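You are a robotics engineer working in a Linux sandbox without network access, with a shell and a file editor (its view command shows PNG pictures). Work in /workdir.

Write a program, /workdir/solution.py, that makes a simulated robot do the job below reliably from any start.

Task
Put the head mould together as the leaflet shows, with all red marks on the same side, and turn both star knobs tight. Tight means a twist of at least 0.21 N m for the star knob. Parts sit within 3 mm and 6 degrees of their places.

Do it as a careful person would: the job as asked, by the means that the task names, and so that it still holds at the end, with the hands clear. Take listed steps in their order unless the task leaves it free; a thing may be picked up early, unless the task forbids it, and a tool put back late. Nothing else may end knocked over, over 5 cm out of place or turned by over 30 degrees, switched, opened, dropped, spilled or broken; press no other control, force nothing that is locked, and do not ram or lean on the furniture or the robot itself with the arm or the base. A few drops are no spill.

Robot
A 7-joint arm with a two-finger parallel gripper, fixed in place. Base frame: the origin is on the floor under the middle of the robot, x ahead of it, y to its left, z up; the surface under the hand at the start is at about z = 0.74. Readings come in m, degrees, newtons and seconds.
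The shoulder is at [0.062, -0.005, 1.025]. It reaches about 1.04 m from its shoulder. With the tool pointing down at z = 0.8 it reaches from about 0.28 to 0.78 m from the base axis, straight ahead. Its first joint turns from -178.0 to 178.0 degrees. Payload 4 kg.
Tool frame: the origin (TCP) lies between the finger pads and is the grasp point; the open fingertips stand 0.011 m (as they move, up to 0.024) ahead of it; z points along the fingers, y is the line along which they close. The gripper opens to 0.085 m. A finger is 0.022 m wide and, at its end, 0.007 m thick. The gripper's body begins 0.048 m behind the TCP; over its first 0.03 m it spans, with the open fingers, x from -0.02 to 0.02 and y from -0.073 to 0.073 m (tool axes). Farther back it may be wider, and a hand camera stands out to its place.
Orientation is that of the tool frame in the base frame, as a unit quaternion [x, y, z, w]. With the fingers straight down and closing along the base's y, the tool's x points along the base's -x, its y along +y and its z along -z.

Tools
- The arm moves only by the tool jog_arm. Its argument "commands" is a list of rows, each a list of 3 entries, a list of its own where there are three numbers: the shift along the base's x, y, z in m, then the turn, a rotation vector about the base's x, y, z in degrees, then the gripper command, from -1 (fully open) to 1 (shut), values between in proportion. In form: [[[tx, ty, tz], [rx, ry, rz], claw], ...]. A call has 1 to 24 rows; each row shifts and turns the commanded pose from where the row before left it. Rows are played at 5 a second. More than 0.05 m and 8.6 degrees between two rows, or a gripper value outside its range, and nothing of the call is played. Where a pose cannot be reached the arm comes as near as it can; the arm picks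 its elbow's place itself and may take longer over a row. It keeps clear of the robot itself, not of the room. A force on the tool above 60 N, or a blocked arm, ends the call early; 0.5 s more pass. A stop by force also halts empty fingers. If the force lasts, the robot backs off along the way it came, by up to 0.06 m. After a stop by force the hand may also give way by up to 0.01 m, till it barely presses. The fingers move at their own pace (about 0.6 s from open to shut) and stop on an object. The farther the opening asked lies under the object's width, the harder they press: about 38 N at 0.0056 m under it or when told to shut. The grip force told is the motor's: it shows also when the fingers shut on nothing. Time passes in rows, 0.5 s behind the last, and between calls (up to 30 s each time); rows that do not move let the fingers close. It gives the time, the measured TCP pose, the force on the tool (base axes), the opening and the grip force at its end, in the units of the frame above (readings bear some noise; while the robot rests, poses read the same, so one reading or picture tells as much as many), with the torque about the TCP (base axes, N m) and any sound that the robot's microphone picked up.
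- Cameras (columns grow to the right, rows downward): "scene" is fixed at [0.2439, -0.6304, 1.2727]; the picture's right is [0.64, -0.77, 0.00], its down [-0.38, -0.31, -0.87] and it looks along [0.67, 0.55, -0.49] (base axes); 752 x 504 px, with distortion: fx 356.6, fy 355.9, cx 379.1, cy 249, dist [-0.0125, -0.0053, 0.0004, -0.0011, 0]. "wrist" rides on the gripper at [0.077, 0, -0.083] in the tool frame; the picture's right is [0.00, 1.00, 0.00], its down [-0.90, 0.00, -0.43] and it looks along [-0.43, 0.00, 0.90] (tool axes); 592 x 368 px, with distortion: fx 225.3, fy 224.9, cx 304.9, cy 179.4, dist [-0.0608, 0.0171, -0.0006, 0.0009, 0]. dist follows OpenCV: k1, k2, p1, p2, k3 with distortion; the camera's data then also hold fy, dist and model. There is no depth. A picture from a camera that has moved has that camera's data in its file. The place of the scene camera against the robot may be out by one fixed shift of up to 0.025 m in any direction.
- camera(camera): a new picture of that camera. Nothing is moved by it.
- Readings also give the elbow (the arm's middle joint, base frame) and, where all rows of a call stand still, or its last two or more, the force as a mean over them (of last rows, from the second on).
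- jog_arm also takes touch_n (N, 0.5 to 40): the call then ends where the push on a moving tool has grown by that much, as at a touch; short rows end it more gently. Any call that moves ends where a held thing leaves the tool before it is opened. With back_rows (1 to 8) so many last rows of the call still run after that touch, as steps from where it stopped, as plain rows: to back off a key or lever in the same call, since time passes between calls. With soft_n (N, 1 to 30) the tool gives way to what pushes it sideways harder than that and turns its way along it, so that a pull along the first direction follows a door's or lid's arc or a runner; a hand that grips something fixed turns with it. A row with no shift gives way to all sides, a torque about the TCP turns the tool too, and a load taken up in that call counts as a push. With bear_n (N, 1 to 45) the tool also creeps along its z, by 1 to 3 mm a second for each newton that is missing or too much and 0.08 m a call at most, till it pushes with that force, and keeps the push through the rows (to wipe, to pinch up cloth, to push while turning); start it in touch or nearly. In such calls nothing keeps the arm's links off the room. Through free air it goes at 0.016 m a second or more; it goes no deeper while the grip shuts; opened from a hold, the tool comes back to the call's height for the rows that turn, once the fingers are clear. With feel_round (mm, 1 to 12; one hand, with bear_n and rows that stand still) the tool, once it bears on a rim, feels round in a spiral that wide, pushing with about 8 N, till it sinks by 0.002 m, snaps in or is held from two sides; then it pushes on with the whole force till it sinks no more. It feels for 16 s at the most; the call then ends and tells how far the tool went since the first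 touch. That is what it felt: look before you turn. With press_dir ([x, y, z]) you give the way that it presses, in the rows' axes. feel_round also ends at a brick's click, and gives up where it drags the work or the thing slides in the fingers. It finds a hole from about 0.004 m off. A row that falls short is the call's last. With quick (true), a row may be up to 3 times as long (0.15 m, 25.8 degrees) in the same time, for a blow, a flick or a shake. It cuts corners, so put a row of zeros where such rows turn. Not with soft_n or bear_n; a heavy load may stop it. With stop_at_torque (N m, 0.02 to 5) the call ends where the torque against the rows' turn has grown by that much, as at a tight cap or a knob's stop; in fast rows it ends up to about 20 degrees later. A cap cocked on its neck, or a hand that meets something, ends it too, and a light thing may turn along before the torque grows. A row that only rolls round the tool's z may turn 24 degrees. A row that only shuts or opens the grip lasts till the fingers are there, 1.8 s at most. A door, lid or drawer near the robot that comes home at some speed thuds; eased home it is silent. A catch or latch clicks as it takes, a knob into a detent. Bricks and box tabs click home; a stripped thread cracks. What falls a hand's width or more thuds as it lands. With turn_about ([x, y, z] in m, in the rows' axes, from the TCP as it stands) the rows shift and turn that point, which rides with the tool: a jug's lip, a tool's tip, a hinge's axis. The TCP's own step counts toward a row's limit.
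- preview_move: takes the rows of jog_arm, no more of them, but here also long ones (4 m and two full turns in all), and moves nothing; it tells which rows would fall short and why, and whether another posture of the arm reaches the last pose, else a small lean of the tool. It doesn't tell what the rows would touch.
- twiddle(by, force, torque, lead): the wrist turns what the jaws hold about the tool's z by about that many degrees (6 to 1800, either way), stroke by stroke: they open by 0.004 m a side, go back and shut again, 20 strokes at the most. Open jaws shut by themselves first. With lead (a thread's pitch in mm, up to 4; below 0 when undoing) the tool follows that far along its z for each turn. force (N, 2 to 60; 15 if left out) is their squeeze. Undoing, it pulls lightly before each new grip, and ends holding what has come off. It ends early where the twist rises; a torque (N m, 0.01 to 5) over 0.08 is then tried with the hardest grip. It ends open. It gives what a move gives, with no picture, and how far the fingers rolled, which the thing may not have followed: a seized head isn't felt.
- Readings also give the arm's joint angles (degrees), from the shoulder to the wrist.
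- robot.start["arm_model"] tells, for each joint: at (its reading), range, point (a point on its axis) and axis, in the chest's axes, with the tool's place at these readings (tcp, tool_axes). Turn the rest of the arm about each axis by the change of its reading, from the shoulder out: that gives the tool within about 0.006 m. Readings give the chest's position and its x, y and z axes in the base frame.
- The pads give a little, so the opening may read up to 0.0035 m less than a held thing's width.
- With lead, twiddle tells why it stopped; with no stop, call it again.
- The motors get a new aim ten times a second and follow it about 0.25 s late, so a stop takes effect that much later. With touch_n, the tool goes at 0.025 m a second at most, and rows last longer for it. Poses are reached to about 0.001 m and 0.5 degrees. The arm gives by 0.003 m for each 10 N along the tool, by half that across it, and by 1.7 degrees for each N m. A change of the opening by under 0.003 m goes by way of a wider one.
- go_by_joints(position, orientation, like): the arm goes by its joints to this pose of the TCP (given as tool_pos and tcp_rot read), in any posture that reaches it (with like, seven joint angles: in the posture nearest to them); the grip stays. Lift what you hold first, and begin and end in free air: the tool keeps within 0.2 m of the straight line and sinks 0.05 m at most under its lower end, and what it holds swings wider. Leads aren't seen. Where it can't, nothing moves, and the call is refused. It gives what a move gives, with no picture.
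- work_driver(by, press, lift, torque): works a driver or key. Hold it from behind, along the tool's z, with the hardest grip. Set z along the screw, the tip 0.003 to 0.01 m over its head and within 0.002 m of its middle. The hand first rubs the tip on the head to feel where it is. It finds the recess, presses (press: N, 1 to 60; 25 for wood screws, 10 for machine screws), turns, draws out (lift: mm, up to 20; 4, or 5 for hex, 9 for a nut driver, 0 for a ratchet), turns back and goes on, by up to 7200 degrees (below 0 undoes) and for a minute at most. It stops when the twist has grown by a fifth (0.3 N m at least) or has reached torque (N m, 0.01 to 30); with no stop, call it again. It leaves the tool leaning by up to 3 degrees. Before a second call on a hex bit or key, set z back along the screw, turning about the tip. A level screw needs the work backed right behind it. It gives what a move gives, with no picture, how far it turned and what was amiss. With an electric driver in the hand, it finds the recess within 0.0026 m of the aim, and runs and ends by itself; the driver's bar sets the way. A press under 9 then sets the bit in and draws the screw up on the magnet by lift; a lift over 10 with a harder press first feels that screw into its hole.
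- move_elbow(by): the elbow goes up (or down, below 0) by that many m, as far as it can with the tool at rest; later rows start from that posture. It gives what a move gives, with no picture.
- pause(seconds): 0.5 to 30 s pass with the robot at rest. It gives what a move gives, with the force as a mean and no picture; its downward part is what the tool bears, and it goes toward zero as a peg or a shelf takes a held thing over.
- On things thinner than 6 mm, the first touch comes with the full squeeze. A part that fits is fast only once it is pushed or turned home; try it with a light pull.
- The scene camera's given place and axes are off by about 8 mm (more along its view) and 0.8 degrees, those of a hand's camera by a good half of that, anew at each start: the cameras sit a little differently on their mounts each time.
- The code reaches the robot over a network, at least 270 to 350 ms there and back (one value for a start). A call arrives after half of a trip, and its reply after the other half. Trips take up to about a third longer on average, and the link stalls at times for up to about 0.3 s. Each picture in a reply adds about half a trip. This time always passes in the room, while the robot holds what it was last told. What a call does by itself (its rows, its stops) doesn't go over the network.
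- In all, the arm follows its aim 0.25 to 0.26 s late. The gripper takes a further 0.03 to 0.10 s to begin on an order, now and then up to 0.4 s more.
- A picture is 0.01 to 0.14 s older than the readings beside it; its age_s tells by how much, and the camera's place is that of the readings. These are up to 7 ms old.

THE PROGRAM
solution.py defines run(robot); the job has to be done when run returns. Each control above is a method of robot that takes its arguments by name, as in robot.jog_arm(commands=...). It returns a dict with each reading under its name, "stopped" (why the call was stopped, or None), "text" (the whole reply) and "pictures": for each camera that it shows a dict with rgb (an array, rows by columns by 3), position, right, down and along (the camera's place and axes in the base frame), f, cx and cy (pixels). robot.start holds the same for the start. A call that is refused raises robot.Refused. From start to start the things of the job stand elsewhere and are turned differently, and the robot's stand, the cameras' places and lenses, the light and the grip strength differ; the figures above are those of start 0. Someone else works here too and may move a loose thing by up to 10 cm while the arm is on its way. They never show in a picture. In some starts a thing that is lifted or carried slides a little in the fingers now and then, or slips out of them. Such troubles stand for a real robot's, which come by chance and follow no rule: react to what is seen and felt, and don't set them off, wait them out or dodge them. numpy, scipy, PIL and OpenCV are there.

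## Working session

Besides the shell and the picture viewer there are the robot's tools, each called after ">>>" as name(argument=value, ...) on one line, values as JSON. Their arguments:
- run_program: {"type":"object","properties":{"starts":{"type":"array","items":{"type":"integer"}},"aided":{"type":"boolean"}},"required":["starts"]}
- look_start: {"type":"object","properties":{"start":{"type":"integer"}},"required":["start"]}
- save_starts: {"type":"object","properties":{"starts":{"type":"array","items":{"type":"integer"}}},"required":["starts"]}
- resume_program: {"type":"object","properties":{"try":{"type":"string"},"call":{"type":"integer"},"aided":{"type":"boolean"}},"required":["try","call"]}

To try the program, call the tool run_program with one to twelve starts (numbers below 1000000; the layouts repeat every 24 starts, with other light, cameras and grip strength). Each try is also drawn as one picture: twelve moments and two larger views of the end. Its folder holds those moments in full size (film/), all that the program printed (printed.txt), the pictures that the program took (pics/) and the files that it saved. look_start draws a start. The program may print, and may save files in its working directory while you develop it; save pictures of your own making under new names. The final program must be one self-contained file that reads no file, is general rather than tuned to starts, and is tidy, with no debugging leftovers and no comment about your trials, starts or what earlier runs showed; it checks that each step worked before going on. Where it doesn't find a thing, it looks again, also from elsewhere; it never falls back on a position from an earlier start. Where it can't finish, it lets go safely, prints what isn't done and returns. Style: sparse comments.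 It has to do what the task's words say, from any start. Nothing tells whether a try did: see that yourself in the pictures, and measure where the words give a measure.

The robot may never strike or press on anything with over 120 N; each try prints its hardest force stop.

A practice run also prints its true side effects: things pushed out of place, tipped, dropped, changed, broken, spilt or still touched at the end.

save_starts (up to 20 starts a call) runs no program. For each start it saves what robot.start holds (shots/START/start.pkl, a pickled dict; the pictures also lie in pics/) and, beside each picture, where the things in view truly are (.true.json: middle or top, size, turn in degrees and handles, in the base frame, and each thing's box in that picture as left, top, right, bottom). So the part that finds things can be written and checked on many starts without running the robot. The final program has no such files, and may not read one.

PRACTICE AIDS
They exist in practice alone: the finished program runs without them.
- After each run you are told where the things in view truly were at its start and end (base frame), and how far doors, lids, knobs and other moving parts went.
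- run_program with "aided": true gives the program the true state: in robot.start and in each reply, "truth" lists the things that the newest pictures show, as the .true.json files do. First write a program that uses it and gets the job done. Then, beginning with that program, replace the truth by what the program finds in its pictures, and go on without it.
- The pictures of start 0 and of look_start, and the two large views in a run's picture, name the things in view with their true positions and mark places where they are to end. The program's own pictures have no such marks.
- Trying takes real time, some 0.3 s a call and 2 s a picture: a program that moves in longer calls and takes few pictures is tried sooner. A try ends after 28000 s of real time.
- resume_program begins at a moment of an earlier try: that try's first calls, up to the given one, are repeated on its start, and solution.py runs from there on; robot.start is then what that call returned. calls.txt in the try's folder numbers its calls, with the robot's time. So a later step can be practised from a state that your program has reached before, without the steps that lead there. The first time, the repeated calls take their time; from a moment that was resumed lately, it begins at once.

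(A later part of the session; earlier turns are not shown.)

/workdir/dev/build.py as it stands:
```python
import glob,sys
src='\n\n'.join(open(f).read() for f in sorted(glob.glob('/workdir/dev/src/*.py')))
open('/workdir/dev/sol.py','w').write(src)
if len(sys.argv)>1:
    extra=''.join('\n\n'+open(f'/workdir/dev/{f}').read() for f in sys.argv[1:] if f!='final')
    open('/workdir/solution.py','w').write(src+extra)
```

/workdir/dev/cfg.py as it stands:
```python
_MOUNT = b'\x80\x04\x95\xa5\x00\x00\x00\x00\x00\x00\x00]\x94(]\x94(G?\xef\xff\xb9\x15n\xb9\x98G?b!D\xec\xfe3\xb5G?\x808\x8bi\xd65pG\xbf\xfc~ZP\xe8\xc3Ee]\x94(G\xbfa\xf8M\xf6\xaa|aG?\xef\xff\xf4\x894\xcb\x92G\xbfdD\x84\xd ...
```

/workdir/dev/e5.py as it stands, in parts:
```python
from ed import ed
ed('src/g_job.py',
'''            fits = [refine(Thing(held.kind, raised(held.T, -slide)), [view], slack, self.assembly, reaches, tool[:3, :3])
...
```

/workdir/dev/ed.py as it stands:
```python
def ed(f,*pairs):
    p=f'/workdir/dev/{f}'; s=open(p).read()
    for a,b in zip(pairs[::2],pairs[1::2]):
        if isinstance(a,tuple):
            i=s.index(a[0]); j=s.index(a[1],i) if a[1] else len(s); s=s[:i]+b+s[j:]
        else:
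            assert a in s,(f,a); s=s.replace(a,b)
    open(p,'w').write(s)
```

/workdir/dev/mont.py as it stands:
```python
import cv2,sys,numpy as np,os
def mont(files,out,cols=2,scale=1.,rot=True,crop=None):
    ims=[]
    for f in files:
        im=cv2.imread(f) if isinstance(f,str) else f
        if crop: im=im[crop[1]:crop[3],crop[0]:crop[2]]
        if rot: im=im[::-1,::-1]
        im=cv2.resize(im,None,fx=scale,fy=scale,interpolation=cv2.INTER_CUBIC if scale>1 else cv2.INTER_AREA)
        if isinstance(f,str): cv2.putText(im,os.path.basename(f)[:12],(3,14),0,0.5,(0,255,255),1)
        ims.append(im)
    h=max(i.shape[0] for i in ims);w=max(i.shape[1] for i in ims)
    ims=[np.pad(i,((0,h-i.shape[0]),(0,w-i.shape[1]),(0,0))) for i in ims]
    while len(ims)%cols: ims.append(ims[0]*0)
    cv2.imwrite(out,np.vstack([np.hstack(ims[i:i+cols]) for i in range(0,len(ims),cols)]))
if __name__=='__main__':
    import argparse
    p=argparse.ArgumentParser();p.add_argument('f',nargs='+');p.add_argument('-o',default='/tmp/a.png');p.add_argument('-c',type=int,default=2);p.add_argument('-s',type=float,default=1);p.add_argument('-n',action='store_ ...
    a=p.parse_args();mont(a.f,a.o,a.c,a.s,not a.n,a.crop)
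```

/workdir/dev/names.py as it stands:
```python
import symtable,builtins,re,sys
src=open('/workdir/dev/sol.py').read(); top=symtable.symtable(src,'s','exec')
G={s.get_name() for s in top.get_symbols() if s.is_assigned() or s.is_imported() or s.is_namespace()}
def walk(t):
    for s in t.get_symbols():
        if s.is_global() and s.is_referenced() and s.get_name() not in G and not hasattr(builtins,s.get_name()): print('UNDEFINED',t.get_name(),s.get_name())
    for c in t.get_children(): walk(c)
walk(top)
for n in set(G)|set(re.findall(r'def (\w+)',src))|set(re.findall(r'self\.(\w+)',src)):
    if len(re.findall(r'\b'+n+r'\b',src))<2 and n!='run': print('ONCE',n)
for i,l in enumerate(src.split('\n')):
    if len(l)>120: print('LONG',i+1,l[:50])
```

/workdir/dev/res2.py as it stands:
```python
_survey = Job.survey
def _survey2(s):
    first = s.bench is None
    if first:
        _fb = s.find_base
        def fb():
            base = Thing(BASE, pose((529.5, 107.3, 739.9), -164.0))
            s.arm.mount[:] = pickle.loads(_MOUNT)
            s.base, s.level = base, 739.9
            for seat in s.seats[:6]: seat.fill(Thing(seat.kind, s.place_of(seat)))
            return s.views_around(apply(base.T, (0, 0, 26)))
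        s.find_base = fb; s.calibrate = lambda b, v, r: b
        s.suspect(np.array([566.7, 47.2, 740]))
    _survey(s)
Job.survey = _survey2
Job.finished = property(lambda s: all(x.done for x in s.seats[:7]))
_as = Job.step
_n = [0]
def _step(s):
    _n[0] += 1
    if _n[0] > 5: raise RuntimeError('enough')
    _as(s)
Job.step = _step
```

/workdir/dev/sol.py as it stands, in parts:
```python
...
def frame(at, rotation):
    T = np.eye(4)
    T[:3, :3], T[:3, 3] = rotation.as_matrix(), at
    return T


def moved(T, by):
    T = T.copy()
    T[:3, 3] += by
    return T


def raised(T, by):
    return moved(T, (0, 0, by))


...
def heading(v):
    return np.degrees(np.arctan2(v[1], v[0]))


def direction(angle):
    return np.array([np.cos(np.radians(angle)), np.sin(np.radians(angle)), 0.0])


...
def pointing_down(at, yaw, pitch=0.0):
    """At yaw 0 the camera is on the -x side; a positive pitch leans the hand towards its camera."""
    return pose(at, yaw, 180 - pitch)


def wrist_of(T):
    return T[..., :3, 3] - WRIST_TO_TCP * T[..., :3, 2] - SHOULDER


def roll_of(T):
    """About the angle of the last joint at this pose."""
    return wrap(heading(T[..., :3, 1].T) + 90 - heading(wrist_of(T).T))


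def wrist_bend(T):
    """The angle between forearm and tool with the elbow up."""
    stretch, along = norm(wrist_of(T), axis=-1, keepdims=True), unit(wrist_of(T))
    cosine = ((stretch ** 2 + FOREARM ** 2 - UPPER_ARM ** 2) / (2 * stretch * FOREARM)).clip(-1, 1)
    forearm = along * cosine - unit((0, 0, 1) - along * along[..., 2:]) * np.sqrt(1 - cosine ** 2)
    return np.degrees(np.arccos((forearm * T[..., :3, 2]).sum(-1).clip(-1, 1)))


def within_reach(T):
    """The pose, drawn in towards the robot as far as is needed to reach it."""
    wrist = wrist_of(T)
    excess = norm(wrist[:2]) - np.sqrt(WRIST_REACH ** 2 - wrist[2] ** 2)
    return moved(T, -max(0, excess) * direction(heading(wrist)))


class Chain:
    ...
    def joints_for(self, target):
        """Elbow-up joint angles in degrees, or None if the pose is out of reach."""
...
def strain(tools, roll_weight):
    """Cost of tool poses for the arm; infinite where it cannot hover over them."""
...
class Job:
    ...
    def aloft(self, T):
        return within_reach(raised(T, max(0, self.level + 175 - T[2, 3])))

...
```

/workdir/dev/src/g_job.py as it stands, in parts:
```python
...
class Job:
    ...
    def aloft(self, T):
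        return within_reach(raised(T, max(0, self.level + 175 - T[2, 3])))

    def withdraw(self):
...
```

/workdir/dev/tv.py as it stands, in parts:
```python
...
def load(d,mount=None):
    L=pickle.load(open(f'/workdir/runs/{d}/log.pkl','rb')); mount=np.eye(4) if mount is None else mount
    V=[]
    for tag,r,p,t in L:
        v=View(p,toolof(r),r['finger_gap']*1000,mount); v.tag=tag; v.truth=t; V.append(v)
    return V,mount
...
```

```bash
cd /workdir; d=runs/035_start310; cut -c1-220 $d/dbg.txt | grep -v "^   " | head -60; cat dev/src/e_arm.py
```

```text
 592.7   461 #16   choose 
 592.7   463 #16 survey mould [529.5 107.4 739.9] y-164.0 t0.0 s1.00 e1.00 mount [-1.8  4.   1.4] 
 592.7   463 #16 DRAW clamp [566.7  47.1 739.8] y16.2 t0.0 s0.72 e0.77
 620.9   488 #16   stop ['jog'] stopped in row 18: the force on the tool changed by as much  [563.4  52.3 773.8] [0.2, 0.2, 0.8] gap 0.3 
 627.8   498 #16 SETBACK the fingers had no room round the clamp plate
 695.6   664 #28   choose 
 695.6   665 #28 survey mould [529.4 107.5 739.9] y-163.9 t0.0 s1.00 e1.00 mount [-1.8  4.   1.4] 
 695.6   665 #28 PICK clamp [580.1  35.1 739.8] y15.5 t0.0 s0.83 e0.87 w48 lean 32 roll 8 open 6 cost 30.8
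 727.4   678 #28   stop ['pick'] reach/none [ 666.5 -174.9  930.2] [0.0, -1.1, 0.2] gap 60.7 [-16.2, 32.4, 0.2, 91.7, -0.8, 27.9, 0.8]
 727.4   678 #28 SETBACK the arm could not get over the clamp plate
 798.8   841 #41   choose 
 798.8   842 #41 survey mould [529.4 107.5 739.9] y-164.0 t0.0 s1.00 e1.00 mount [-1.8  4.   1.4] 
 798.8   842 #41 PICK clamp [580.1  35.1 739.9] y15.5 t0.0 s0.79 e0.84 w48 lean 32 roll 8 open 6 cost 37.7
 830.8   851 #41   stop ['pick'] reach/none [ 605.9 -316.5  930.5] [0.3, -0.3, -0.1] gap 60.4 [-29.6, 32.4, 1.2, 91.7, -2.0, 27.9, 1.9]
 830.8   851 #41 SETBACK the arm could not get over the clamp plate
 902.2   993 #54   choose 
 902.2   994 #54 survey mould [529.4 107.4 739.9] y-164.0 t0.0 s1.00 e1.00 mount [-1.8  4.   1.4] 
 902.2   994 #54 PICK clamp [580.1  35.  739.9] y15.5 t0.0 s0.81 e0.85 w48 lean 32 roll 8 open 6 cost 45.2
 934.1  1004 #54   stop ['pick'] reach/none [ 640.2 -247.5  930.5] [-0.5, 0.9, 0.4] gap 60.7 [-23.4, 32.4, -0.1, 91.5, -0.4, 28.2, 0.6]
 934.1  1004 #54 SETBACK the arm could not get over the clamp plate
1004.1  1158 #66   choose 
1004.1  1159 #66 survey mould [529.4 107.5 739.9] y-164.0 t0.0 s1.00 e1.00 mount [-1.8  4.   1.4] 
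1004.1  1159 #66 PICK clamp [580.1  35.1 739.9] y15.5 t0.0 s0.83 e0.87 w48 lean 32 roll 8 open 6 cost 54.2
1035.9  1176 #66   stop ['pick'] reach/none [ 666.2 -174.8  930.5] [0.0, -0.3, -0.2] gap 60.0 [-16.5, 32.4, -0.3, 91.9, -0.3, 27.7, 0.6]
1035.9  1176 #66 SETBACK the arm could not get over the clamp plate
1035.9  1176 #66 Traceback (most recent call last):
  File "solution.py", line 1840, in run
  File "solution.py", line 1785, in run
  File "solution.py", line 1762, in assemble
  File "solution.py", line 1869, in _step
RuntimeError: enough

1035.9  1176 #66 END
# ---------------------------------------------------------------- the arm

SHOULDER = np.array([60.0, 0.0, 1025.0])
UPPER_ARM, FOREARM, WRIST_TO_TCP = 421.0, 314.0, 309.0
WRIST_NEAREST, WRIST_REACH = 265.0, 722.0
CAMERA_AT, CAMERA_ALONG = np.array([77.0, 0, -83]), np.array([-0.43, 0, 0.903])
FULL_GAP = 85.0
STILL = (np.zeros(3), np.zeros(3))


class Setback(Exception):
    """A step went wrong and may be tried again."""


def pointing_down(at, yaw, pitch=0.0):
    """At yaw 0 the camera is on the -x side; a positive pitch leans the hand towards its camera."""
    return pose(at, yaw, 180 - pitch)


def wrist_of(T):
    return T[..., :3, 3] - WRIST_TO_TCP * T[..., :3, 2] - SHOULDER


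def roll_of(T):
    """About the angle of the last joint at this pose."""
    return wrap(heading(T[..., :3, 1].T) + 90 - heading(wrist_of(T).T))


def wrist_bend(T):
    """The angle between forearm and tool with the elbow up."""
    stretch, along = norm(wrist_of(T), axis=-1, keepdims=True), unit(wrist_of(T))
    cosine = ((stretch ** 2 + FOREARM ** 2 - UPPER_ARM ** 2) / (2 * stretch * FOREARM)).clip(-1, 1)
    forearm = along * cosine - unit((0, 0, 1) - along * along[..., 2:]) * np.sqrt(1 - cosine ** 2)
    return np.degrees(np.arccos((forearm * T[..., :3, 2]).sum(-1).clip(-1, 1)))


def within_reach(T):
    """The pose, drawn in towards the robot as far as is needed to reach it."""
    wrist = wrist_of(T)
    excess = norm(wrist[:2]) - np.sqrt(WRIST_REACH ** 2 - wrist[2] ** 2)
    return moved(T, -max(0, excess) * direction(heading(wrist)))


class Chain:
    def __init__(self, start):
        model, axes, origin = start['arm_model'], np.array(start['chest axes']), np.array(start['chest position'])
        self.zero, self.limits = np.radians(model['at']), np.radians(model['range'])
        self.points = (np.array(model['point']) @ axes + origin) * 1000
        self.axes = unit(np.array(model['axis']) @ axes)
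        self.tool = frame((np.array(model['tcp']) @ axes + origin) * 1000,
                          Rotation.from_matrix((np.array(model['tool_axes']) @ axes).T))

    def forward(self, joints):
        T, points, axes = np.eye(4), [], []
        for point, axis, angle in zip(self.points, self.axes, joints - self.zero):
            points.append(apply(T, point))
            axes.append(T[:3, :3] @ axis)
            turn = Rotation.from_rotvec(axis * angle)
            T = T @ frame(point - turn.apply(point), turn)
        return T @ self.tool, np.array(points), np.array(axes)

    def joints_for(self, target):
        """Elbow-up joint angles in degrees, or None if the pose is out of reach."""
        margin = np.array([0.25, 0.2, 0.25, 0.1, 0.25, 0.1, 0.25])
        upright = np.array([0, 0, 3, 0, 0, 0, 0])
        roll, solutions = roll_of(target), []
        for seed in [roll] + [roll - 360 * np.sign(roll)] * int(abs(roll) > 135):
            joints = np.radians([heading(wrist_of(target)), 40, 0, 80, 0, 57, seed])
            for i in range(60):
                T, points, axes = self.forward(joints)
                error = np.r_[target[:3, 3] - T[:3, 3], 300 * np.radians(turn_between(T, target))]
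                over = joints.clip(self.limits[:, 0] + margin, self.limits[:, 1] - margin) - joints
                rows = np.vstack([np.cross(axes, T[:3, 3] - points).T, 300 * axes.T,
                                  np.diag(300 * (over != 0)), np.diag(upright), 4 * np.eye(7)])
                step = np.linalg.lstsq(rows, np.r_[error, 300 * over, -upright * joints, np.zeros(7)], rcond=None)[0]
                if abs(step).max() < 1e-3:
                    break
                joints += step * min(1, 0.4 * 0.95 ** i / abs(step).max())
            if norm(error) < 4:
                solutions.append(np.degrees(joints))
        return min(solutions, key=lambda q: abs(q[2]), default=None)


class Arm:
    def __init__(self, robot):
        self.robot, self.state = robot, robot.start
        self.chain = Chain(robot.start)
        self.mount = np.eye(4)
        self.opening = self.gap

    @property
    def tool(self):
        return frame(np.array(self.state['tool_pos']) * 1000, Rotation.from_quat(self.state['tcp_rot']))

    @property
    def gap(self):
        return float(np.clip(self.state['finger_gap'] * 1000, 0, FULL_GAP))

    def look(self):
        return View(self.robot.camera(camera='wrist')['pictures']['wrist'], self.tool, self.gap, self.mount)

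    def jog(self, steps, **options):
        """Plays (shift, turn) steps; False if they were cut short."""
        claw = float(np.clip(1 - 2 * self.opening / FULL_GAP, -1, 1))
        rows = [[(np.asarray(shift) / 1000).tolist(), np.asarray(turn, float).tolist(), claw] for shift, turn in steps]
        for i in range(0, len(rows), 24):
            self.state = self.robot.jog_arm(commands=rows[i:i + 24], **options)
            if self.state['stopped'] or 'out of reach' in self.state['text']:
                return False
        return True

    def open_to(self, gap):
        self.opening = gap
        self.jog([STILL])

    def follow(self, poses, step=25.0, **options):
        steps = []
        for A, B in zip([self.tool, *poses], poses):
            shift, turn = B[:3, 3] - A[:3, 3], turn_between(A, B)
            n = int(np.ceil(max(norm(shift) / step, norm(turn) / 8, 1e-6)))
            steps += [(shift / n, turn / n)] * n
        return self.jog(steps, **options)

    def rise(self, by, step=25.0, **options):
        return self.follow([raised(self.tool, by)], step, **options)

    def settle(self, target, tolerance=0.3):
        for _ in range(7):
            shift, turn = target[:3, 3] - self.tool[:3, 3], turn_between(self.tool, target)
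            if norm(shift[:2]) < tolerance and abs(shift[2]) < 2 * tolerance and norm(turn) < 2 * tolerance:
                return
            if norm(shift) > 10 or norm(turn) > 5 or not self.jog([(0.6 * shift, 0.5 * turn), STILL]):
                return

    def sweep(self, target):
        """Poses on the straight way to the target, turning the way that the last joint allows."""
        ends, yaws, leans = (self.tool, target), [], []
        joints = self.chain.joints_for(target)
        for T, roll in zip(ends, (self.state['joint angles'][6], roll_of(target) if joints is None else joints[6])):
            yaws.append(heading(wrist_of(T)) - 180 + roll + wrap(roll_of(T) - roll))
            leans.append(turn_between(pointing_down(T[:3, 3], yaws[-1]), T))
        a, b = (np.r_[T[:3, 3], yaw, lean] for T, yaw, lean in zip(ends, yaws, leans))
        n = int(max(norm((b - a)[:3]) / 20, norm((b - a)[3:]) / 7)) + 2
        return [frame(p[:3], Rotation.from_rotvec(p[4:], degrees=True)) @ pointing_down((0, 0, 0), p[3])
                for p in np.linspace(a, b, n)]

    def swing_to(self, target):
        """Goes by the joints, which also puts the elbow back up."""
        joints = self.chain.joints_for(target)
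        if joints is None:
            return False
        try:
            self.state = self.robot.go_by_joints(position=(target[:3, 3] / 1000).tolist(), like=joints.tolist(),
                                                 orientation=Rotation.from_matrix(target[:3, :3]).as_quat().tolist())
        except self.robot.Refused:
            return False
        return not self.state['stopped']
```

```bash
cd /workdir/dev; sed -n 1,120p src/f_grasps.py; cat tplan.py | head -40; grep -n -i refus ../runs/035_start310/calls.txt | head
```

```text
# ---------------------------------------------------------------- choosing grasps

HAND_BODY = [((-41, -45, -150), (41, 45, -70)), ((-50, -50, -310), (50, 50, -132)),
             ((40, -25, -116), (108, 25, -72)), ((-70, -22, -144), (-38, 22, -91)),
             ((45, -48, -195), (90, 48, -145))]
PITCHES = (0, 8, -8, 16, -16, 24, -24, 32, -32, 40, -40, 47, -47, 54, -54, -60)
LOWS_ROUND_MIDDLE = np.array([-14, -8, -4, -1.5, 1, 4, 12])
HOVER, RELEASE = 45.0, 10.0


def lattice(piece, spacing):
    """Points on the surface of a convex piece given by its eight corners."""
    piece = piece.reshape(2, 2, 2, 3)
    counts = [int(norm(np.diff(piece, axis=axis), axis=3).max() / spacing) + 2 for axis in range(3)]
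    a, b, c = (np.linspace((1, 0), (0, 1), n) for n in counts)
    surface = np.ones(counts, bool)
    surface[1:-1, 1:-1, 1:-1] = False
    return np.einsum('ai,bj,ck,ijkd->abcd', a, b, c, piece)[surface]


@functools.cache
def hand_points(gap):
    pieces = finger_pieces(gap)
    return np.vstack([lattice(piece, 5) for piece in pieces[:4]] + [lattice(piece, 11) for piece in pieces[4:]]
                     + [lattice(corners(*box), 14) for box in HAND_BODY])


class Obstacles:
    """Heights of everything on the bench, also grown sideways by several margins."""

    def __init__(self, bench, things):
        self.bench, heights = bench, bench.heights(things)
        self.grown = {margin: cv2.dilate(heights, disc(margin)) for margin in (0, 2, 6, 12, 20)}

    def overlap(self, points, margin):
        return (self.grown[margin][self.bench.cells(points)] + self.bench.level - points[..., 2]).max(-1)

    def crowding(self, points):
        """Cost of bringing the points straight down to where they are."""
        cells, height = self.bench.cells(points), points[:, 2] - self.bench.level
        depths = [(self.grown[margin][cells] - height).max() for margin in (0, 2, 6, 12)]
        return np.inf if depths[0] > 3 else np.dot((20, 6, 2, 0.6), ramp(np.array(depths), -0.9, 1))


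class Grasp:
    def __init__(self, thing, tool, jaw, opening, cost):
        self.thing, self.tool, self.jaw, self.opening, self.cost = thing, tool, jaw, opening, cost
        self.hold, self.width = inv(thing.T) @ tool, jaw.width
        self.goal = None

    def is_like(self, other):
        return norm((self.tool - other.tool)[:3, 3]) < 8 and abs(self.tool[:3, 1] @ other.tool[:3, 1]) > 0.9

    def close_at(self, tool):
        """Works out the hold once the pads have centred the part and lined it up."""
        T = inv(tool) @ self.thing.T
        middle = apply(T, self.jaw.patch.mean(0))
        self.hold = inv(pose(middle * (1, 0, 1), 90 - heading(T[:3, :3] @ self.jaw.along)) @ moved(T, -middle))


def strain(tools, roll_weight):
    """Cost of tool poses for the arm; infinite where it cannot hover over them."""
    wrist = wrist_of(tools)
    stretch = np.maximum(norm(wrist, axis=-1), norm(wrist + (0, 0, HOVER), axis=-1))
    cost = 2 * ramp(stretch, 660, WRIST_REACH) + roll_weight * ramp(abs(roll_of(tools)), 110, 175) ** 2
    cramped = (norm(wrist[..., :2], axis=-1) < WRIST_NEAREST) | (wrist_bend(tools) > 108)
    return np.where((stretch > WRIST_REACH) | cramped | (tools[..., 2, 2] > -0.45), np.inf, cost)


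def pad_contact(thing, jaw, attitude, low, shift):
    """The tool pose with the pads' lowest corner `low` over the thing's foot, if they hold enough of it."""
    tip, points = tip_reach(jaw.width), thing.points
    x, z = np.meshgrid(np.arange(-11, 11.1, 1.0), tip - np.arange(0, 36, 0.5))
    pad = apply(attitude, np.c_[x.ravel(), np.zeros(x.size), z.ravel()])
    lift = points[:, 2].min() + low + abs(attitude[2, 1]) * jaw.width / 2 - pad[:, 2].min()
    patch = apply(thing.T, jaw.patch)
    bottom, top = patch[:, 2].min() - lift, patch[:, 2].max() - lift
    touching = pad[(pad[:, 2] > bottom - 0.5) & (pad[:, 2] < top + 0.5)]
    if not len(touching) or top - pad[:, 2].min() < 4:
        return None
    aside = shift * direction(heading(attitude[:3, 1]) + 90)
    tool = moved(attitude, (*(patch.mean(0) - touching.mean(0) + aside)[:2], lift))
    x, _, z = apply(inv(tool), points).T
    wider = abs((thing.kind.points - jaw.patch[0]) @ jaw.along) > jaw.width / 2 + 1.5
    in_the_way = (abs(x) < 20) & (z < tip - 38) | wider & (abs(x) < 12.5) & (z < tip + 1.5)
    return None if in_the_way.any() else tool


def grasp_by(thing, jaw, pitch, low, shift, obstacles):
    """The hand also leans sideways towards the robot, as little as its reach needs."""
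    closing = thing.T[:3, :3] @ jaw.along
    slope = np.degrees(np.arcsin(closing[2]))
    for lean in np.array([0, 1, 2, 4, 6]) * np.sign(closing @ (thing.centre - SHOULDER)):
        roll = lean + slope * (abs(slope) > 10)
        attitude = pose(yaw=heading(closing) - 90, roll=roll) @ pointing_down((0, 0, 0), 0, pitch)
        tool = pad_contact(thing, jaw, attitude, low, shift)
        if tool is None:
            return None
        effort = strain(tool, 2) + (pitch / 20) ** 2 + abs(pitch) / 20 + (roll / 15) ** 2 + abs(lean)
        if np.isfinite(effort):
            crowding, spare = min((obstacles.crowding(apply(tool, hand_points(jaw.width + spare))) + penalty, spare)
                                  for spare, penalty in ((18, 0), (11, 0.4), (6, 1.5)))
            return Grasp(thing, tool, jaw, jaw.width + spare, jaw.cost + effort + crowding + 2.5 * (shift != 0))
    return None


def grasps_on(thing, obstacles, failed):
    """All grasps, cheapest first. Those like a failed one cost more."""
    kind, grasps = thing.kind, []
    shifts = np.array([0, -1, 1]) * kind.size.max() / 6
    for jaw in kind.jaws:
        if abs(thing.T[2, :3] @ jaw.along) > 0.6:
            continue
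        middle = apply(thing.T, jaw.patch)[:, 2].mean() - thing.points[:, 2].min()
        lows = kind.lows if tilt(thing.T) < 4 else np.unique((middle + LOWS_ROUND_MIDDLE).clip(1.3))
        for pitch, (rank, low), shift in itertools.product(PITCHES, enumerate(lows), shifts):
            grasp = grasp_by(thing, jaw, pitch, low, shift, obstacles)
            if grasp and np.isfinite(grasp.cost):
                grasp.cost += 0.7 * rank + 8 * sum(map(grasp.is_like, failed))
                grasps.append(grasp)
from tv import *
class R: start=pickle.load(open('/workdir/shots/0/start.pkl','rb'))
def setup(s):
    m,T=pickle.load(open(f'/tmp/cal{s}.pkl','rb')); V,mount=load(f'012_start{s}',m); tr=truth(V)
    j=Job(R); j.base=Thing(BASE,T); j.bench=B=Bench(V,j.base)
    j.loose=[t for t in tr if t.kind is not BASE]; B.map_clutter([j.base]+j.loose); return j
def chain(j,seat,things):
    for step in range(5):
        t0=time.time(); plans=list(filter(None,[j.plan(t,seat) for t in things]))
        if not plans: print('   NO PLAN',desc(things[0])); return False
        g,spin,stop=min(plans, key=lambda plan: (plan[1] is None, plan[0].cost))
        goal=j.place_of(seat)@spin if stop is None else stop; ob=j.obstacles(g.thing)
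        print(f"{'  '*(step>0)}{seat.kind.name[:5]} {g.thing.centre.round()} t{tilt(g.thing.T):.0f} w{g.width} lean {180-tilt(g.tool):.0f} roll {roll_of(g.tool):.0f}->{roll_of(goal@g.hold):.0f} open {g.opening-g.width:.0f} hold {g.hold[:3,3].round()} cost {g.cost:.1f} crowd {ob.crowding(apply(goal@g.hold,hand_points(g.width+RELEASE))):.1f}",'' if stop is None else f'VIA {stop[:3,3].round()} t{tilt(stop):.0f}',f'{time.time()-t0:.1f}s')
        j.loose.remove(g.thing)
        if stop is None: return True
        things=[Thing(seat.kind,stop)]; j.loose+=things
if __name__=='__main__':
    j=setup(int(sys.argv[1])); rng=np.random.default_rng(int(sys.argv[2]))
    for seat in j.seats:
        things=[t for t in j.loose if t.kind is seat.kind]
        if int(sys.argv[2]):
            t=things[0]; things=[t]; k=t.kind
            t.T=pose(t.T[:3,3],rng.uniform(0,360))@k.rests[rng.integers(1,len(k.rests))] if k is not PLATE else pose((780,29,740),90)
        chain(j,seat,things); seat.part=Thing(seat.kind,j.place_of(seat))
```

```bash
cd /workdir/dev; cat > /tmp/t.py <<'E'
from tv import *
class R: start=pickle.load(open('/workdir/shots/0/start.pkl','rb'))
j=Job(R); j.level=740
ch=j.arm.chain; print(np.degrees(ch.limits))
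for yaw in (15.5,195.5):
  for pitch in (32,-32):
    for sh in (-28,0,28):
      T=pointing_down(np.array([580,35,755.])+sh*direction(15.5),yaw,pitch)
      A=j.aloft(T)
      print(yaw,pitch,sh,round(roll_of(T)),strain(T,2),norm(wrist_of(T)[:2]).round(),wrist_bend(T).round(),wrist_bend(A).round(),ch.joints_for(T),ch.joints_for(A))
E
./py /tmp/t.py
```

```text
[[-175.  175.]
 [-126.  126.]
 [-175.  175.]
 [   2.  145.]
 [-175.  175.]
 [-117.  117.]
 [-175.  175.]]
15.5 32 -28 -162 1.2665571324444762 336.0 25.0 12.0 [  4.1   43.86   9.6  128.39  34.71 -27.62 160.68] [  -3.28   19.15   -0.42  122.03  -49.7    12.52 -115.15]
15.5 32 0 -163 1.3354679709553143 362.0 21.0 13.0 [  2.49  44.51   5.59 123.31  33.86 -22.43 160.68] [  -1.86   21.83   -0.39  117.38  -41.87   13.24 -124.28]
15.5 32 28 -164 1.396357488912247 389.0 17.0 14.0 [  1.06  45.55   1.99 118.13  33.35 -17.54 160.68] [  -0.65   24.53   -0.4   112.56  -34.75   14.4  -132.52]
15.5 -32 -28 -171 1.747017899279434 655.0 89.0 107.0 [  15.31   68.62   23.44   55.36  -13.62   90.3  -160.68] [  14.53   57.23   23.46   48.86   -9.73  107.33 -160.68]
15.5 -32 0 -171 2.5222156448999353 682.0 96.0 113.0 [  15.25   73.12   27.37   44.87  -17.61   96.96 -160.68] None
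15.5 -32 28 -171 3.4340209196512896 710.0 104.0 121.0 [  14.96   79.19   36.5    31.32  -26.71  105.81 -160.69] None
195.5 32 -28 9 0.0 655.0 89.0 107.0 [ 6.23 67.58  0.21 54.65  4.78 89.42  8.02] [  6.22  56.47   0.22  48.19   5.03 106.92   9.57]
195.5 32 0 9 0.7533939794981279 682.0 96.0 113.0 [ 6.59 71.92  0.21 44.08  4.6  95.66  8.2 ] [  8.56  60.83   6.96  38.65   0.31 111.57  12.11]
195.5 32 28 9 1.6449747416577924 710.0 104.0 121.0 [  6.93  77.71   0.22  30.22   4.51 103.73   8.52] None
195.5 -32 -28 18 0.0 336.0 25.0 12.0 [ -3.29  43.76  -0.38 128.11  23.56 -24.31  -5.67] [ -3.28  19.16  -0.37 122.02 -49.77  12.55  64.94]
195.5 -32 0 17 0.0 362.0 21.0 13.0 [ -1.91  44.56  -0.42 123.14  25.78 -20.4   -9.56] [ -1.91  21.84  -0.41 117.37 -41.86  13.25  55.74]
195.5 -32 28 16 0.0 389.0 17.0 14.0 [ -1.29  45.64  -1.27 118.04  27.82 -16.41 -12.78] [ -0.68  24.53  -0.4  112.55 -34.78  14.42  47.53]
```

```bash
cd /workdir/dev; cat > /tmp/e.py <<'E'
from ed import ed
ed('src/g_job.py', '''        return within_reach(raised(T, max(0, self.level + 175 - T[2, 3])))
''', '''        """The pose raised clear of the bench. It leans back towards the robot if the wrist needs that."""
        T = raised(T, max(0, self.level + 175 - T[2, 3]))
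        back = Rotation.from_rotvec(2 * direction(heading(wrist_of(T)) - 90), degrees=True)
        for _ in range(20):
            if wrist_bend(within_reach(T)) > 111:
                T = frame(T[:3, 3], back) @ moved(T, -T[:3, 3])
        return within_reach(T)
''')
E
./py /tmp/e.py; python3 build.py; ./py /tmp/t.py; grep -n camera ../runs/035_start310/calls.txt | sed -n 62,68p; head -2 ../runs/035_start310/calls.txt; grep -n -B2 -A3 "627.8" ../runs/035_start310/calls.txt
```

```text
[[-175.  175.]
 [-126.  126.]
 [-175.  175.]
 [   2.  145.]
 [-175.  175.]
 [-117.  117.]
 [-175.  175.]]
15.5 32 -28 -162 1.2665571324444762 336.0 25.0 12.0 [  4.1   43.86   9.6  128.39  34.71 -27.62 160.68] [  -3.28   19.15   -0.42  122.03  -49.7    12.52 -115.15]
15.5 32 0 -163 1.3354679709553143 362.0 21.0 13.0 [  2.49  44.51   5.59 123.31  33.86 -22.43 160.68] [  -1.86   21.83   -0.39  117.38  -41.87   13.24 -124.28]
15.5 32 28 -164 1.396357488912247 389.0 17.0 14.0 [  1.06  45.55   1.99 118.13  33.35 -17.54 160.68] [  -0.65   24.53   -0.4   112.56  -34.75   14.4  -132.52]
15.5 -32 -28 -171 1.747017899279434 655.0 89.0 107.0 [  15.31   68.62   23.44   55.36  -13.62   90.3  -160.68] [  14.53   57.23   23.46   48.86   -9.73  107.33 -160.68]
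15.5 -32 0 -171 2.5222156448999353 682.0 96.0 110.0 [  15.25   73.12   27.37   44.87  -17.61   96.96 -160.68] [  14.58   60.61   26.83   40.84  -13.48  110.52 -160.68]
15.5 -32 28 -171 3.4340209196512896 710.0 104.0 109.0 [  14.96   79.19   36.5    31.32  -26.71  105.81 -160.69] [  15.11   62.46   31.49   35.64  -18.44  110.75 -160.69]
195.5 32 -28 9 0.0 655.0 89.0 107.0 [ 6.23 67.58  0.21 54.65  4.78 89.42  8.02] [  6.22  56.47   0.22  48.19   5.03 106.92   9.57]
195.5 32 0 9 0.7533939794981279 682.0 96.0 110.0 [ 6.59 71.92  0.21 44.08  4.6  95.66  8.2 ] [  6.59  59.76   0.23  40.05   4.88 109.79   9.44]
195.5 32 28 9 1.6449747416577924 710.0 104.0 109.0 [  6.93  77.71   0.22  30.22   4.51 103.73   8.52] [  6.92  61.36   0.18  34.72   4.7  109.56   9.03]
195.5 -32 -28 18 0.0 336.0 25.0 12.0 [ -3.29  43.76  -0.38 128.11  23.56 -24.31  -5.67] [ -3.28  19.16  -0.37 122.02 -49.77  12.55  64.94]
195.5 -32 0 17 0.0 362.0 21.0 13.0 [ -1.91  44.56  -0.42 123.14  25.78 -20.4   -9.56] [ -1.91  21.84  -0.41 117.37 -41.86  13.25  55.74]
195.5 -32 28 16 0.0 389.0 17.0 14.0 [ -1.29  45.64  -1.27 118.04  27.82 -16.41 -12.78] [ -0.68  24.53  -0.4  112.55 -34.78  14.42  47.53]
322:322 584.2 s camera
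325:325 588.0 s camera
328:328 593.1 s camera
339:339 637.3 s camera
342:342 644.9 s camera
345:345 651.4 s camera
348:348 659.1 s camera
1 7.9 s go_by_joints
2 9.0 s jog_arm
333-333 620.9 s jog_arm
334-334 625.3 s jog_arm
335:335 627.8 s jog_arm
336-336 630.0 s jog_arm
337-337 635.2 s go_by_joints
338-338 636.9 s jog_arm
```

```bash
cd /workdir/dev; sed -i 's/566.7, 47.2, 740/580, 35, 740/; s/_n\[0\] > 5/_n[0] > 4/' res2.py; python3 build.py dbg.py cfg.py res2.py
```

```text
(no output)
```

>>> resume_program(try="035_start310", call=339, aided=true)

```text
start 310: the program ran to its end; ended at 844 s after 107 calls; force stops 0; side effects: none; picture: runs/036_start310/film.png
truly, at the start (base frame, m): mould base middle [0.53, 0.107, 0.785], turned -164.0 degrees; core pin middle [0.573, -0.203, 0.76], turned 3.0 degrees; lower mould block middle [0.578, 0.4, 0.76], turned -100.0 degrees; upper mould block middle [0.746, 0.328, 0.752], turned 104.0 degrees; core pin middle [0.678, -0.168, 0.76], turned 6.0 degrees; lower mould block middle [0.574, 0.316, 0.76], turned -84.0 degrees; upper mould block middle [0.654, 0.313, 0.756], turned -98.0 degrees; clamp plate middle [0.716, 0.05, 0.745], turned -66.0 degrees; sprue bush middle [0.496, -0.03, 0.763], turned 42.0 degrees; star knob middle [0.803, -0.185, 0.75], turned 86.0 degrees; star knob middle [0.461, -0.213, 0.75], turned -152.0 degrees; block tray middle [0.616, 0.357, 0.748], turned -92.0 degrees
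truly, at the end (base frame, m): mould base middle [0.53, 0.107, 0.785], turned -164.0 degrees; lower mould block middle [0.562, 0.116, 0.774], turned -164.0 degrees; upper mould block middle [0.498, 0.098, 0.796], turned -165.0 degrees; lower mould block middle [0.498, 0.098, 0.774], turned -165.0 degrees; upper mould block middle [0.562, 0.117, 0.796], turned -164.0 degrees; clamp plate middle [0.53, 0.107, 0.813], turned 16.0 degrees; sprue bush middle [0.496, -0.03, 0.763], turned 42.0 degrees; star knob middle [0.803, -0.185, 0.75], turned 86.0 degrees; star knob middle [0.461, -0.213, 0.75], turned -152.0 degrees; block tray middle [0.615, 0.357, 0.748], turned -92.0 degrees; drilled block middle [0.75, -0.11, 0.75], turned -90.0 degrees; pin tray middle [0.61, -0.2, 0.748], turned -90.0 degrees; leaflet middle [0.9, 0.064, 0.873], turned -90.0 degrees
The mould is together and tight.
```

```bash
cd /workdir/dev; ./py names.py; python3 build.py final; awk 'length>120' ../solution.py | wc -l; grep -n -E "pickle|open\(|truth|import " ../solution.py; cat src/a_geometry.py src/b_parts.py
```

```text
0
2:import collections
3:import contextlib
4:import copy
5:import functools
6:import itertools
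8:import cv2
9:import numpy as np
10:from numpy.linalg import inv, norm
11:from scipy.optimize import least_squares
12:from scipy.spatial.transform import Rotation
"""Assembles the head mould. Lengths are in mm, angles in degrees, poses are 4x4 matrices."""
import collections
import contextlib
import copy
import functools
import itertools

import cv2
import numpy as np
from numpy.linalg import inv, norm
from scipy.optimize import least_squares
from scipy.spatial.transform import Rotation

NOMINAL_TABLE = 740.0
STEEL, GREY, DARK, RED, BRASS, TABLE, MAT = range(7)


# ---------------------------------------------------------------- geometry

def pose(at=(0, 0, 0), yaw=0.0, pitch=0.0, roll=0.0):
    return frame(at, Rotation.from_euler('ZYX', [yaw, pitch, roll], degrees=True))


def frame(at, rotation):
    T = np.eye(4)
    T[:3, :3], T[:3, 3] = rotation.as_matrix(), at
    return T


def moved(T, by):
    T = T.copy()
    T[:3, 3] += by
    return T


def raised(T, by):
    return moved(T, (0, 0, by))


def apply(T, points):
    return np.asarray(points) @ T[:3, :3].T + T[:3, 3]


def turn_between(A, B):
    return Rotation.from_matrix(B[:3, :3] @ A[:3, :3].T).as_rotvec(degrees=True)


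def heading(v):
    return np.degrees(np.arctan2(v[1], v[0]))


def direction(angle):
    return np.array([np.cos(np.radians(angle)), np.sin(np.radians(angle)), 0.0])


def tilt(T):
    return np.degrees(np.arccos(np.clip(T[2, 2], -1, 1)))


def wrap(angle):
    return (angle + 180) % 360 - 180


def unit(v):
    return v / (norm(v, axis=-1, keepdims=True) + 1e-9)


def same_way_round(T, other):
    return T @ pose(yaw=180 * (T[:3, 0] @ other[:3, 0] < 0))


def corners(lo, hi):
    return np.array(list(itertools.product(*zip(lo, hi))), float)


COMPASS = np.array([direction(angle) for angle in range(0, 360, 15)])


class Shape:
    """Solids that hide things, edges that show in pictures and spots of known colour."""

    def __init__(self, spacing):
        self.spacing = spacing
        self.boxes, self.rods = [], []
        self.edges, self.spots = np.zeros((0, 6)), np.zeros((0, 7))

    def line(self, a, b):
        a, b = np.array(a, float), np.array(b, float)
        n = max(1, round(norm(b - a) / self.spacing))
        points = a + np.outer((np.arange(n) + 0.8) / (n + 0.6), b - a)
        self.edges = np.vstack([self.edges, np.c_[points, np.tile(unit(b - a), (n, 1))]])

    def rectangle(self, x, y, z, length, width):
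        for s in (-0.5, 0.5):
            self.line((x - length / 2, y + s * width, z), (x + length / 2, y + s * width, z))
            self.line((x + s * length, y - width / 2, z), (x + s * length, y + width / 2, z))

    def ring(self, x, y, z, diameter, squash=1.0, lobes=0.0):
        def curve(a):
            r = diameter / 2 + lobes * np.cos(6 * a)
            return np.c_[x + r * np.cos(a), y + squash * r * np.sin(a), np.full(len(a), z)]

        a = np.linspace(0, 2 * np.pi, max(8, round(np.pi * diameter / self.spacing)), endpoint=False)
        self.edges = np.vstack([self.edges, np.c_[curve(a), unit(curve(a + 1e-3) - curve(a))]])

    def paint(self, colour, normal, xs, ys, zs):
        spots = [(*p, *normal, colour) for p in itertools.product(xs, ys, zs)]
        self.spots = np.vstack([self.spots, spots])

    def solid(self, x, y, z0, z1, length, width):
        half = np.array([length, width]) / 2
        self.boxes.append((np.r_[(x, y) - half, z0], np.r_[(x, y) + half, z1]))

    def cage(self, z0, z1, length, width):
        for z in (z0, z1):
            self.rectangle(0, 0, z, length, width)
        for x, y in corners((-length / 2, -width / 2), (length / 2, width / 2)):
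            self.line((x, y, z0), (x, y, z1))

    def rod(self, x, y, z0, z1, diameter, colour=None):
        self.rods.append((x, y, z0, z1, diameter / 2))
        if colour is not None:
            for normal in map(direction, range(0, 360, 30)):
                px, py, _ = normal * diameter / 2
                self.paint(colour, normal, [x + px], [y + py], np.arange(z0 + 3, z1 - 1, 5))

    def solids(self):
        for lo, hi in self.boxes:
            yield corners(lo, hi)
        for x, y, z0, z1, radius in self.rods:
            yield np.array([direction(a) * radius + (x, y, z) for a in range(0, 360, 30) for z in (z0, z1)])

    def hides(self, points, eye, skin=0.2):
        ray = eye - points + 1e-9
        hidden = np.zeros(len(points), bool)
        for lo, hi in self.boxes:
            a, b = (lo + skin - points) / ray, (hi - skin - points) / ray
            hidden |= np.maximum(a, b).min(1) > np.minimum(a, b).max(1).clip(0)
        for x, y, z0, z1, radius in self.rods:
            offset = points[:, :2] - (x, y)
            run = (ray[:, :2] ** 2).sum(1)
            middle = -(offset * ray[:, :2]).sum(1) / run
            half = np.sqrt((middle ** 2 - ((offset ** 2).sum(1) - (radius - skin) ** 2) / run).clip(0))
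            a, b = (z0 + skin - points[:, 2]) / ray[:, 2], (z1 - skin - points[:, 2]) / ray[:, 2]
            enter = np.maximum(middle - half, np.minimum(a, b)).clip(0)
            hidden |= np.minimum(middle + half, np.maximum(a, b)) > enter
        return hidden

    def seen_from(self, eye, up):
        """Visible edges and spots. Upright faces mirror the bench, so their colour is left out."""
        edges = [self.edges]
        for x, y, z0, z1, radius in self.rods:
            towards = eye[:2] - (x, y)
            spread = np.degrees(np.arccos(min(1, radius / (norm(towards) + 1e-9))))
            for side in (-spread, spread):
                px, py, _ = direction(heading(towards) + side) * radius
                heights = np.arange(z0 + self.spacing / 2, z1, self.spacing)
                edges.append(np.reshape([(x + px, y + py, z, 0, 0, 1) for z in heights], (-1, 6)))
        edges = np.vstack(edges)
        end_on = abs((unit(eye - edges[:, :3]) * edges[:, 3:]).sum(1)) > 0.96
        spots = self.spots[(self.spots[:, 3:6] @ up > 0.6) | (self.spots[:, 6] >= DARK)]
        facing = (unit(eye - spots[:, :3]) * spots[:, 3:6]).sum(1) > 0.35
        return edges[~end_on & ~self.hides(edges[:, :3], eye)], spots[facing & ~self.hides(spots[:, :3], eye)]
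# ---------------------------------------------------------------- the parts

def base_shape():
    s = Shape(4.0)
    s.cage(0, 26, 180, 84)
    s.solid(0, 0, 0, 10, 180, 84)
    s.solid(0, 0, 0, 18, 50, 84)
    s.solid(0, 0, 0, 40, 10.4, 40)
    s.rectangle(0, 0, 40, 10.4, 40)
    s.rectangle(-48.3, -33, 26, 48.7, 9.3)
    for side in (-1, 1):
        s.solid(0, side * 25, 0, 18, 180, 34)
        s.solid(side * 65.5, 0, 0, 18, 49, 84)
        s.solid(0, side * 32.8, 0, 26, 180, 18.4)
        s.solid(side * 74.8, 0, 0, 26, 30.4, 84)
        s.rectangle(side * 33, 0, 26, 53.2, 47.2)
        s.ring(side * 33, 0, 18, 17.2)
        s.rod(side * 73, 0, 26, 77, 10)
        s.rod(side * 73, 0, 77, 90, 8)
        s.ring(side * 73, 0, 91.3, 5.9)
    s.paint(GREY, (0, 0, 1), (-80, -40, 0, 40, 80), [34], [26])
    s.paint(GREY, (0, 0, 1), (-82, 40, 80), [-33], [26])
    s.paint(RED, (0, 0, 1), (-5, -2, 2, 5), [-40.7], [26])
    return s


def pin_shape():
    s = Shape(2.0)
    s.rod(0, 0, 0, 8, 16, STEEL)
    s.rod(0, 0, 8, 31, 9, STEEL)
    for z, diameter in ((0, 16), (8, 16), (33, 6), (33, 6.3), (33, 6.6)):
        s.ring(0, 0, z, diameter)
    s.paint(STEEL, (0, 0, 1), (-4.3, 4.3), (-4.3, 4.3), [8])
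    s.paint(STEEL, (0, 0, 1), (-1, 1), (-1, 1), [33])
    s.paint(STEEL, (0, 0, -1), (-3, 3), (-3, 3), [0])
    return s


def block_shape(height, cavity_up):
    s = Shape(3.0)
    s.cage(0, height, 52, 46)
    s.solid(0, 0, 0, height, 52, 46)
    s.ring(0, 0, height if cavity_up else 0, 39, squash=0.833)
    for side in (-1, 1):
        z = height * (side > 0)
        s.paint(STEEL, (0, 0, side), (-21, 21), (-18, -9, 9), [z])
        s.paint(STEEL, (side, 0, 0), [side * 26], (-17, 0, 17), (6, 18))
        s.paint(STEEL, (0, side, 0), (-20, 20), [side * 23], (6, 12, 18))
        if cavity_up:
            s.rod(side * 20.5, 17.5, height, height + 5, 5)
            s.ring(side * 20.5, 17.5, height + 6, 4)
    for side, end in itertools.product((-1, 1), repeat=2):
        colour, z = RED if side < end else GREY, height * (end > 0)
        s.paint(colour, (0, 0, end), (-6, -2, 2, 6), [side * 21.7], [z])
        s.paint(colour, (0, side, 0), (-5, 0, 5), [side * 23], [z - 5 * end])
    return s


def plate_shape():
    s = Shape(4.0)
    s.cage(0, 10, 176, 48)
    s.solid(0, 0, 0, 10, 176, 48)
    for z, side in ((0, -1), (10, 1)):
        for x, diameter in ((-73, 11), (0, 13), (73, 11)):
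            s.ring(x, 0, z, diameter)
        s.paint(STEEL, (0, 0, side), (-82, -45, 0, 45, 82), (-17, 17), [z])
    return s


def bush_shape():
    s = Shape(2.0)
    s.rod(0, 0, 0, 36, 12, BRASS)
    s.rod(0, 0, 36, 47, 20, BRASS)
    for z, diameter in ((0, 11), (36, 20), (47, 20), (47, 9.6)):
        s.ring(0, 0, z, diameter)
    s.paint(BRASS, (0, 0, 1), (-5, 5), (-5, 5), [47])
    return s


def knob_shape():
    s = Shape(2.0)
    s.rod(0, 0, 0, 7.2, 17)
    s.paint(BRASS, (0, 0, -1), (-4.4, 4.4), (-4.4, 4.4), [0])
    s.ring(0, 0, 0, 17)
    s.rod(0, 0, 7.2, 19.5, 23.6)
    for angle in range(0, 360, 60):
        x, y, _ = direction(angle) * 11.2
        s.rod(x, y, 7.2, 19.5, 8.6)
        s.paint(DARK, (0, 0, 1), [x], [y], [19.5])
        s.paint(DARK, direction(angle), [x * 1.39], [y * 1.39], (11, 16))
    for z in (7.2, 19.5):
        s.ring(0, 0, z, 27.5, lobes=1.8)
    for z in (0, 19.5):
        s.ring(0, 0, z, 8.3)
    return s


Jaw = collections.namedtuple('Jaw', 'along width patch cost')


def side_jaws(angles, width, breadth, bottom, top, cost=0.0):
    """Lines along which the pads can close on a part, each with the patch that they hold."""
    patch = corners((0, -breadth / 2, bottom), (0, breadth / 2, top))
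    return [Jaw(direction(angle), width, apply(pose(yaw=angle), patch), cost) for angle in angles]


def end_jaws(length, breadth):
    patch = corners((-breadth / 2, -breadth / 2, length / 2), (breadth / 2, breadth / 2, length / 2))
    return [Jaw(np.array([0, 0, side]), length, patch, 3) for side in (-1, 1)]


def block_jaws(height):
    return side_jaws((90, 270), 46, 52, 0, height) + side_jaws((0, 180), 52, 46, 0, height, 0.3) + end_jaws(height, 46)


def block_twins(height):
    return [np.eye(4), pose(yaw=180), pose((0, 0, height), pitch=180), pose((0, 0, height), roll=180)]


class Kind:
    """A sort of part.

    period: its symmetry about z, 0 if it is round
    lying:  (pitch, roll) of the ways in which it can lie other than upright
    lows:   heights of the fingertips over its foot when it stands, best first
    twins:  the turns of it that have much the same outline
    """

    def __init__(self, name, shape, period, lying=(), jaws=(), lows=(), twins=(np.eye(4),)):
        self.name, self.shape, self.period = name, shape, period
        self.jaws, self.lows, self.twins = jaws, lows, twins
        self.spins = range(0, 360, period or 15)
        self.points = np.vstack([shape.edges[:, :3], *shape.solids()])
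        self.size = np.ptp(self.points, axis=0)
        self.centre = np.array([0, 0, self.size[2] / 2])
        self.rests = [self.rest(pitch, roll) for pitch, roll in [(0, 0), *lying]]
        self.step = 4 if self.size[0] > 100 else 10

    def rest(self, pitch, roll):
        T = pose(pitch=pitch, roll=roll) @ pose(-self.centre)
        return raised(T, -apply(T, self.points)[:, 2].min())

    def headings(self, attitude):
        """The attitude's rotation matrix in all distinct turns about the vertical."""
        period = self.period if abs(attitude[2, 2]) > 0.9999 else 360
        return np.array([(pose(yaw=yaw) @ attitude)[:3, :3] for yaw in range(0, max(period, 1), self.step)])

    def attitudes(self):
        for zenith in range(0, 181 if len(self.rests) > 1 else 50, self.step):
            count = max(1, round(self.period * np.sin(np.radians(zenith)) / (1.25 * self.step)))
            for azimuth in np.linspace(0, self.period, count, endpoint=False):
                yield pose(pitch=zenith) @ pose(yaw=azimuth)

    def skin(self):
        """A few well spread points of its surface, from its centre."""
        points = np.vstack([self.points, self.shape.spots[:, :3]]) - self.centre
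        distances, chosen = norm(points, axis=1) + 1000, []
        for _ in range(64):
            chosen.append(points[distances.argmax()])
            distances = np.minimum(distances, norm(points - chosen[-1], axis=1))
        return np.array(chosen)


BLOCK_SIDES = [(90, 0), (-90, 0), (0, 90), (0, -90), (180, 0)]
ROUND = range(0, 360, 15)
BASE = Kind('mould base', base_shape(), 360, twins=(np.eye(4), pose(yaw=180)))
PIN = Kind('core pin', pin_shape(), 0, [(98.7, 0)],
           side_jaws(ROUND, 9, 0, 15, 31) + side_jaws(ROUND, 16, 12, 0, 8, 3) + end_jaws(33, 2), (17, 20, 13))
LOWER = Kind('lower block', block_shape(26, True), 360, BLOCK_SIDES, block_jaws(26), (11, 15, 18), block_twins(26))
UPPER = Kind('upper block', block_shape(24, False), 360, BLOCK_SIDES, block_jaws(24), (3, 9, 14, 17), block_twins(24))
PLATE = Kind('clamp plate', plate_shape(), 180, [], side_jaws((90, 270), 48, 8, 0, 10), (1.3,))
BUSH = Kind('sprue bush', bush_shape(), 0, [(83.7, 0), (180, 0)],
            side_jaws(ROUND, 20, 0, 36, 47) + side_jaws(ROUND, 12, 0, 4, 28, 3) + end_jaws(47, 8), (32, 37.5))
KNOB = Kind('star knob', knob_shape(), 60, [(0, 90), (180, 0), (0, 54)],
            side_jaws(range(30, 360, 60), 28, 12, 7.5, 19.5) + side_jaws(range(0, 360, 60), 31, 2, 7.5, 19.5, 6)
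            + end_jaws(19.5, 12), (4, 9, 13))


class Thing:
    def __init__(self, kind, T):
        self.kind, self.T = kind, T
        self.edges, self.score, self.weight = 1.0, 1.0, 0.0

    @property
    def evidence(self):
        return (self.score - 0.17) * self.weight

    @property
    def centre(self):
        return apply(self.T, self.kind.centre)

    @property
    def points(self):
        return apply(self.T, self.kind.points)

    def hides(self, points, eye):
        back = inv(self.T)
        return self.kind.shape.hides(apply(back, points), apply(back, eye), skin=-1.0)
```

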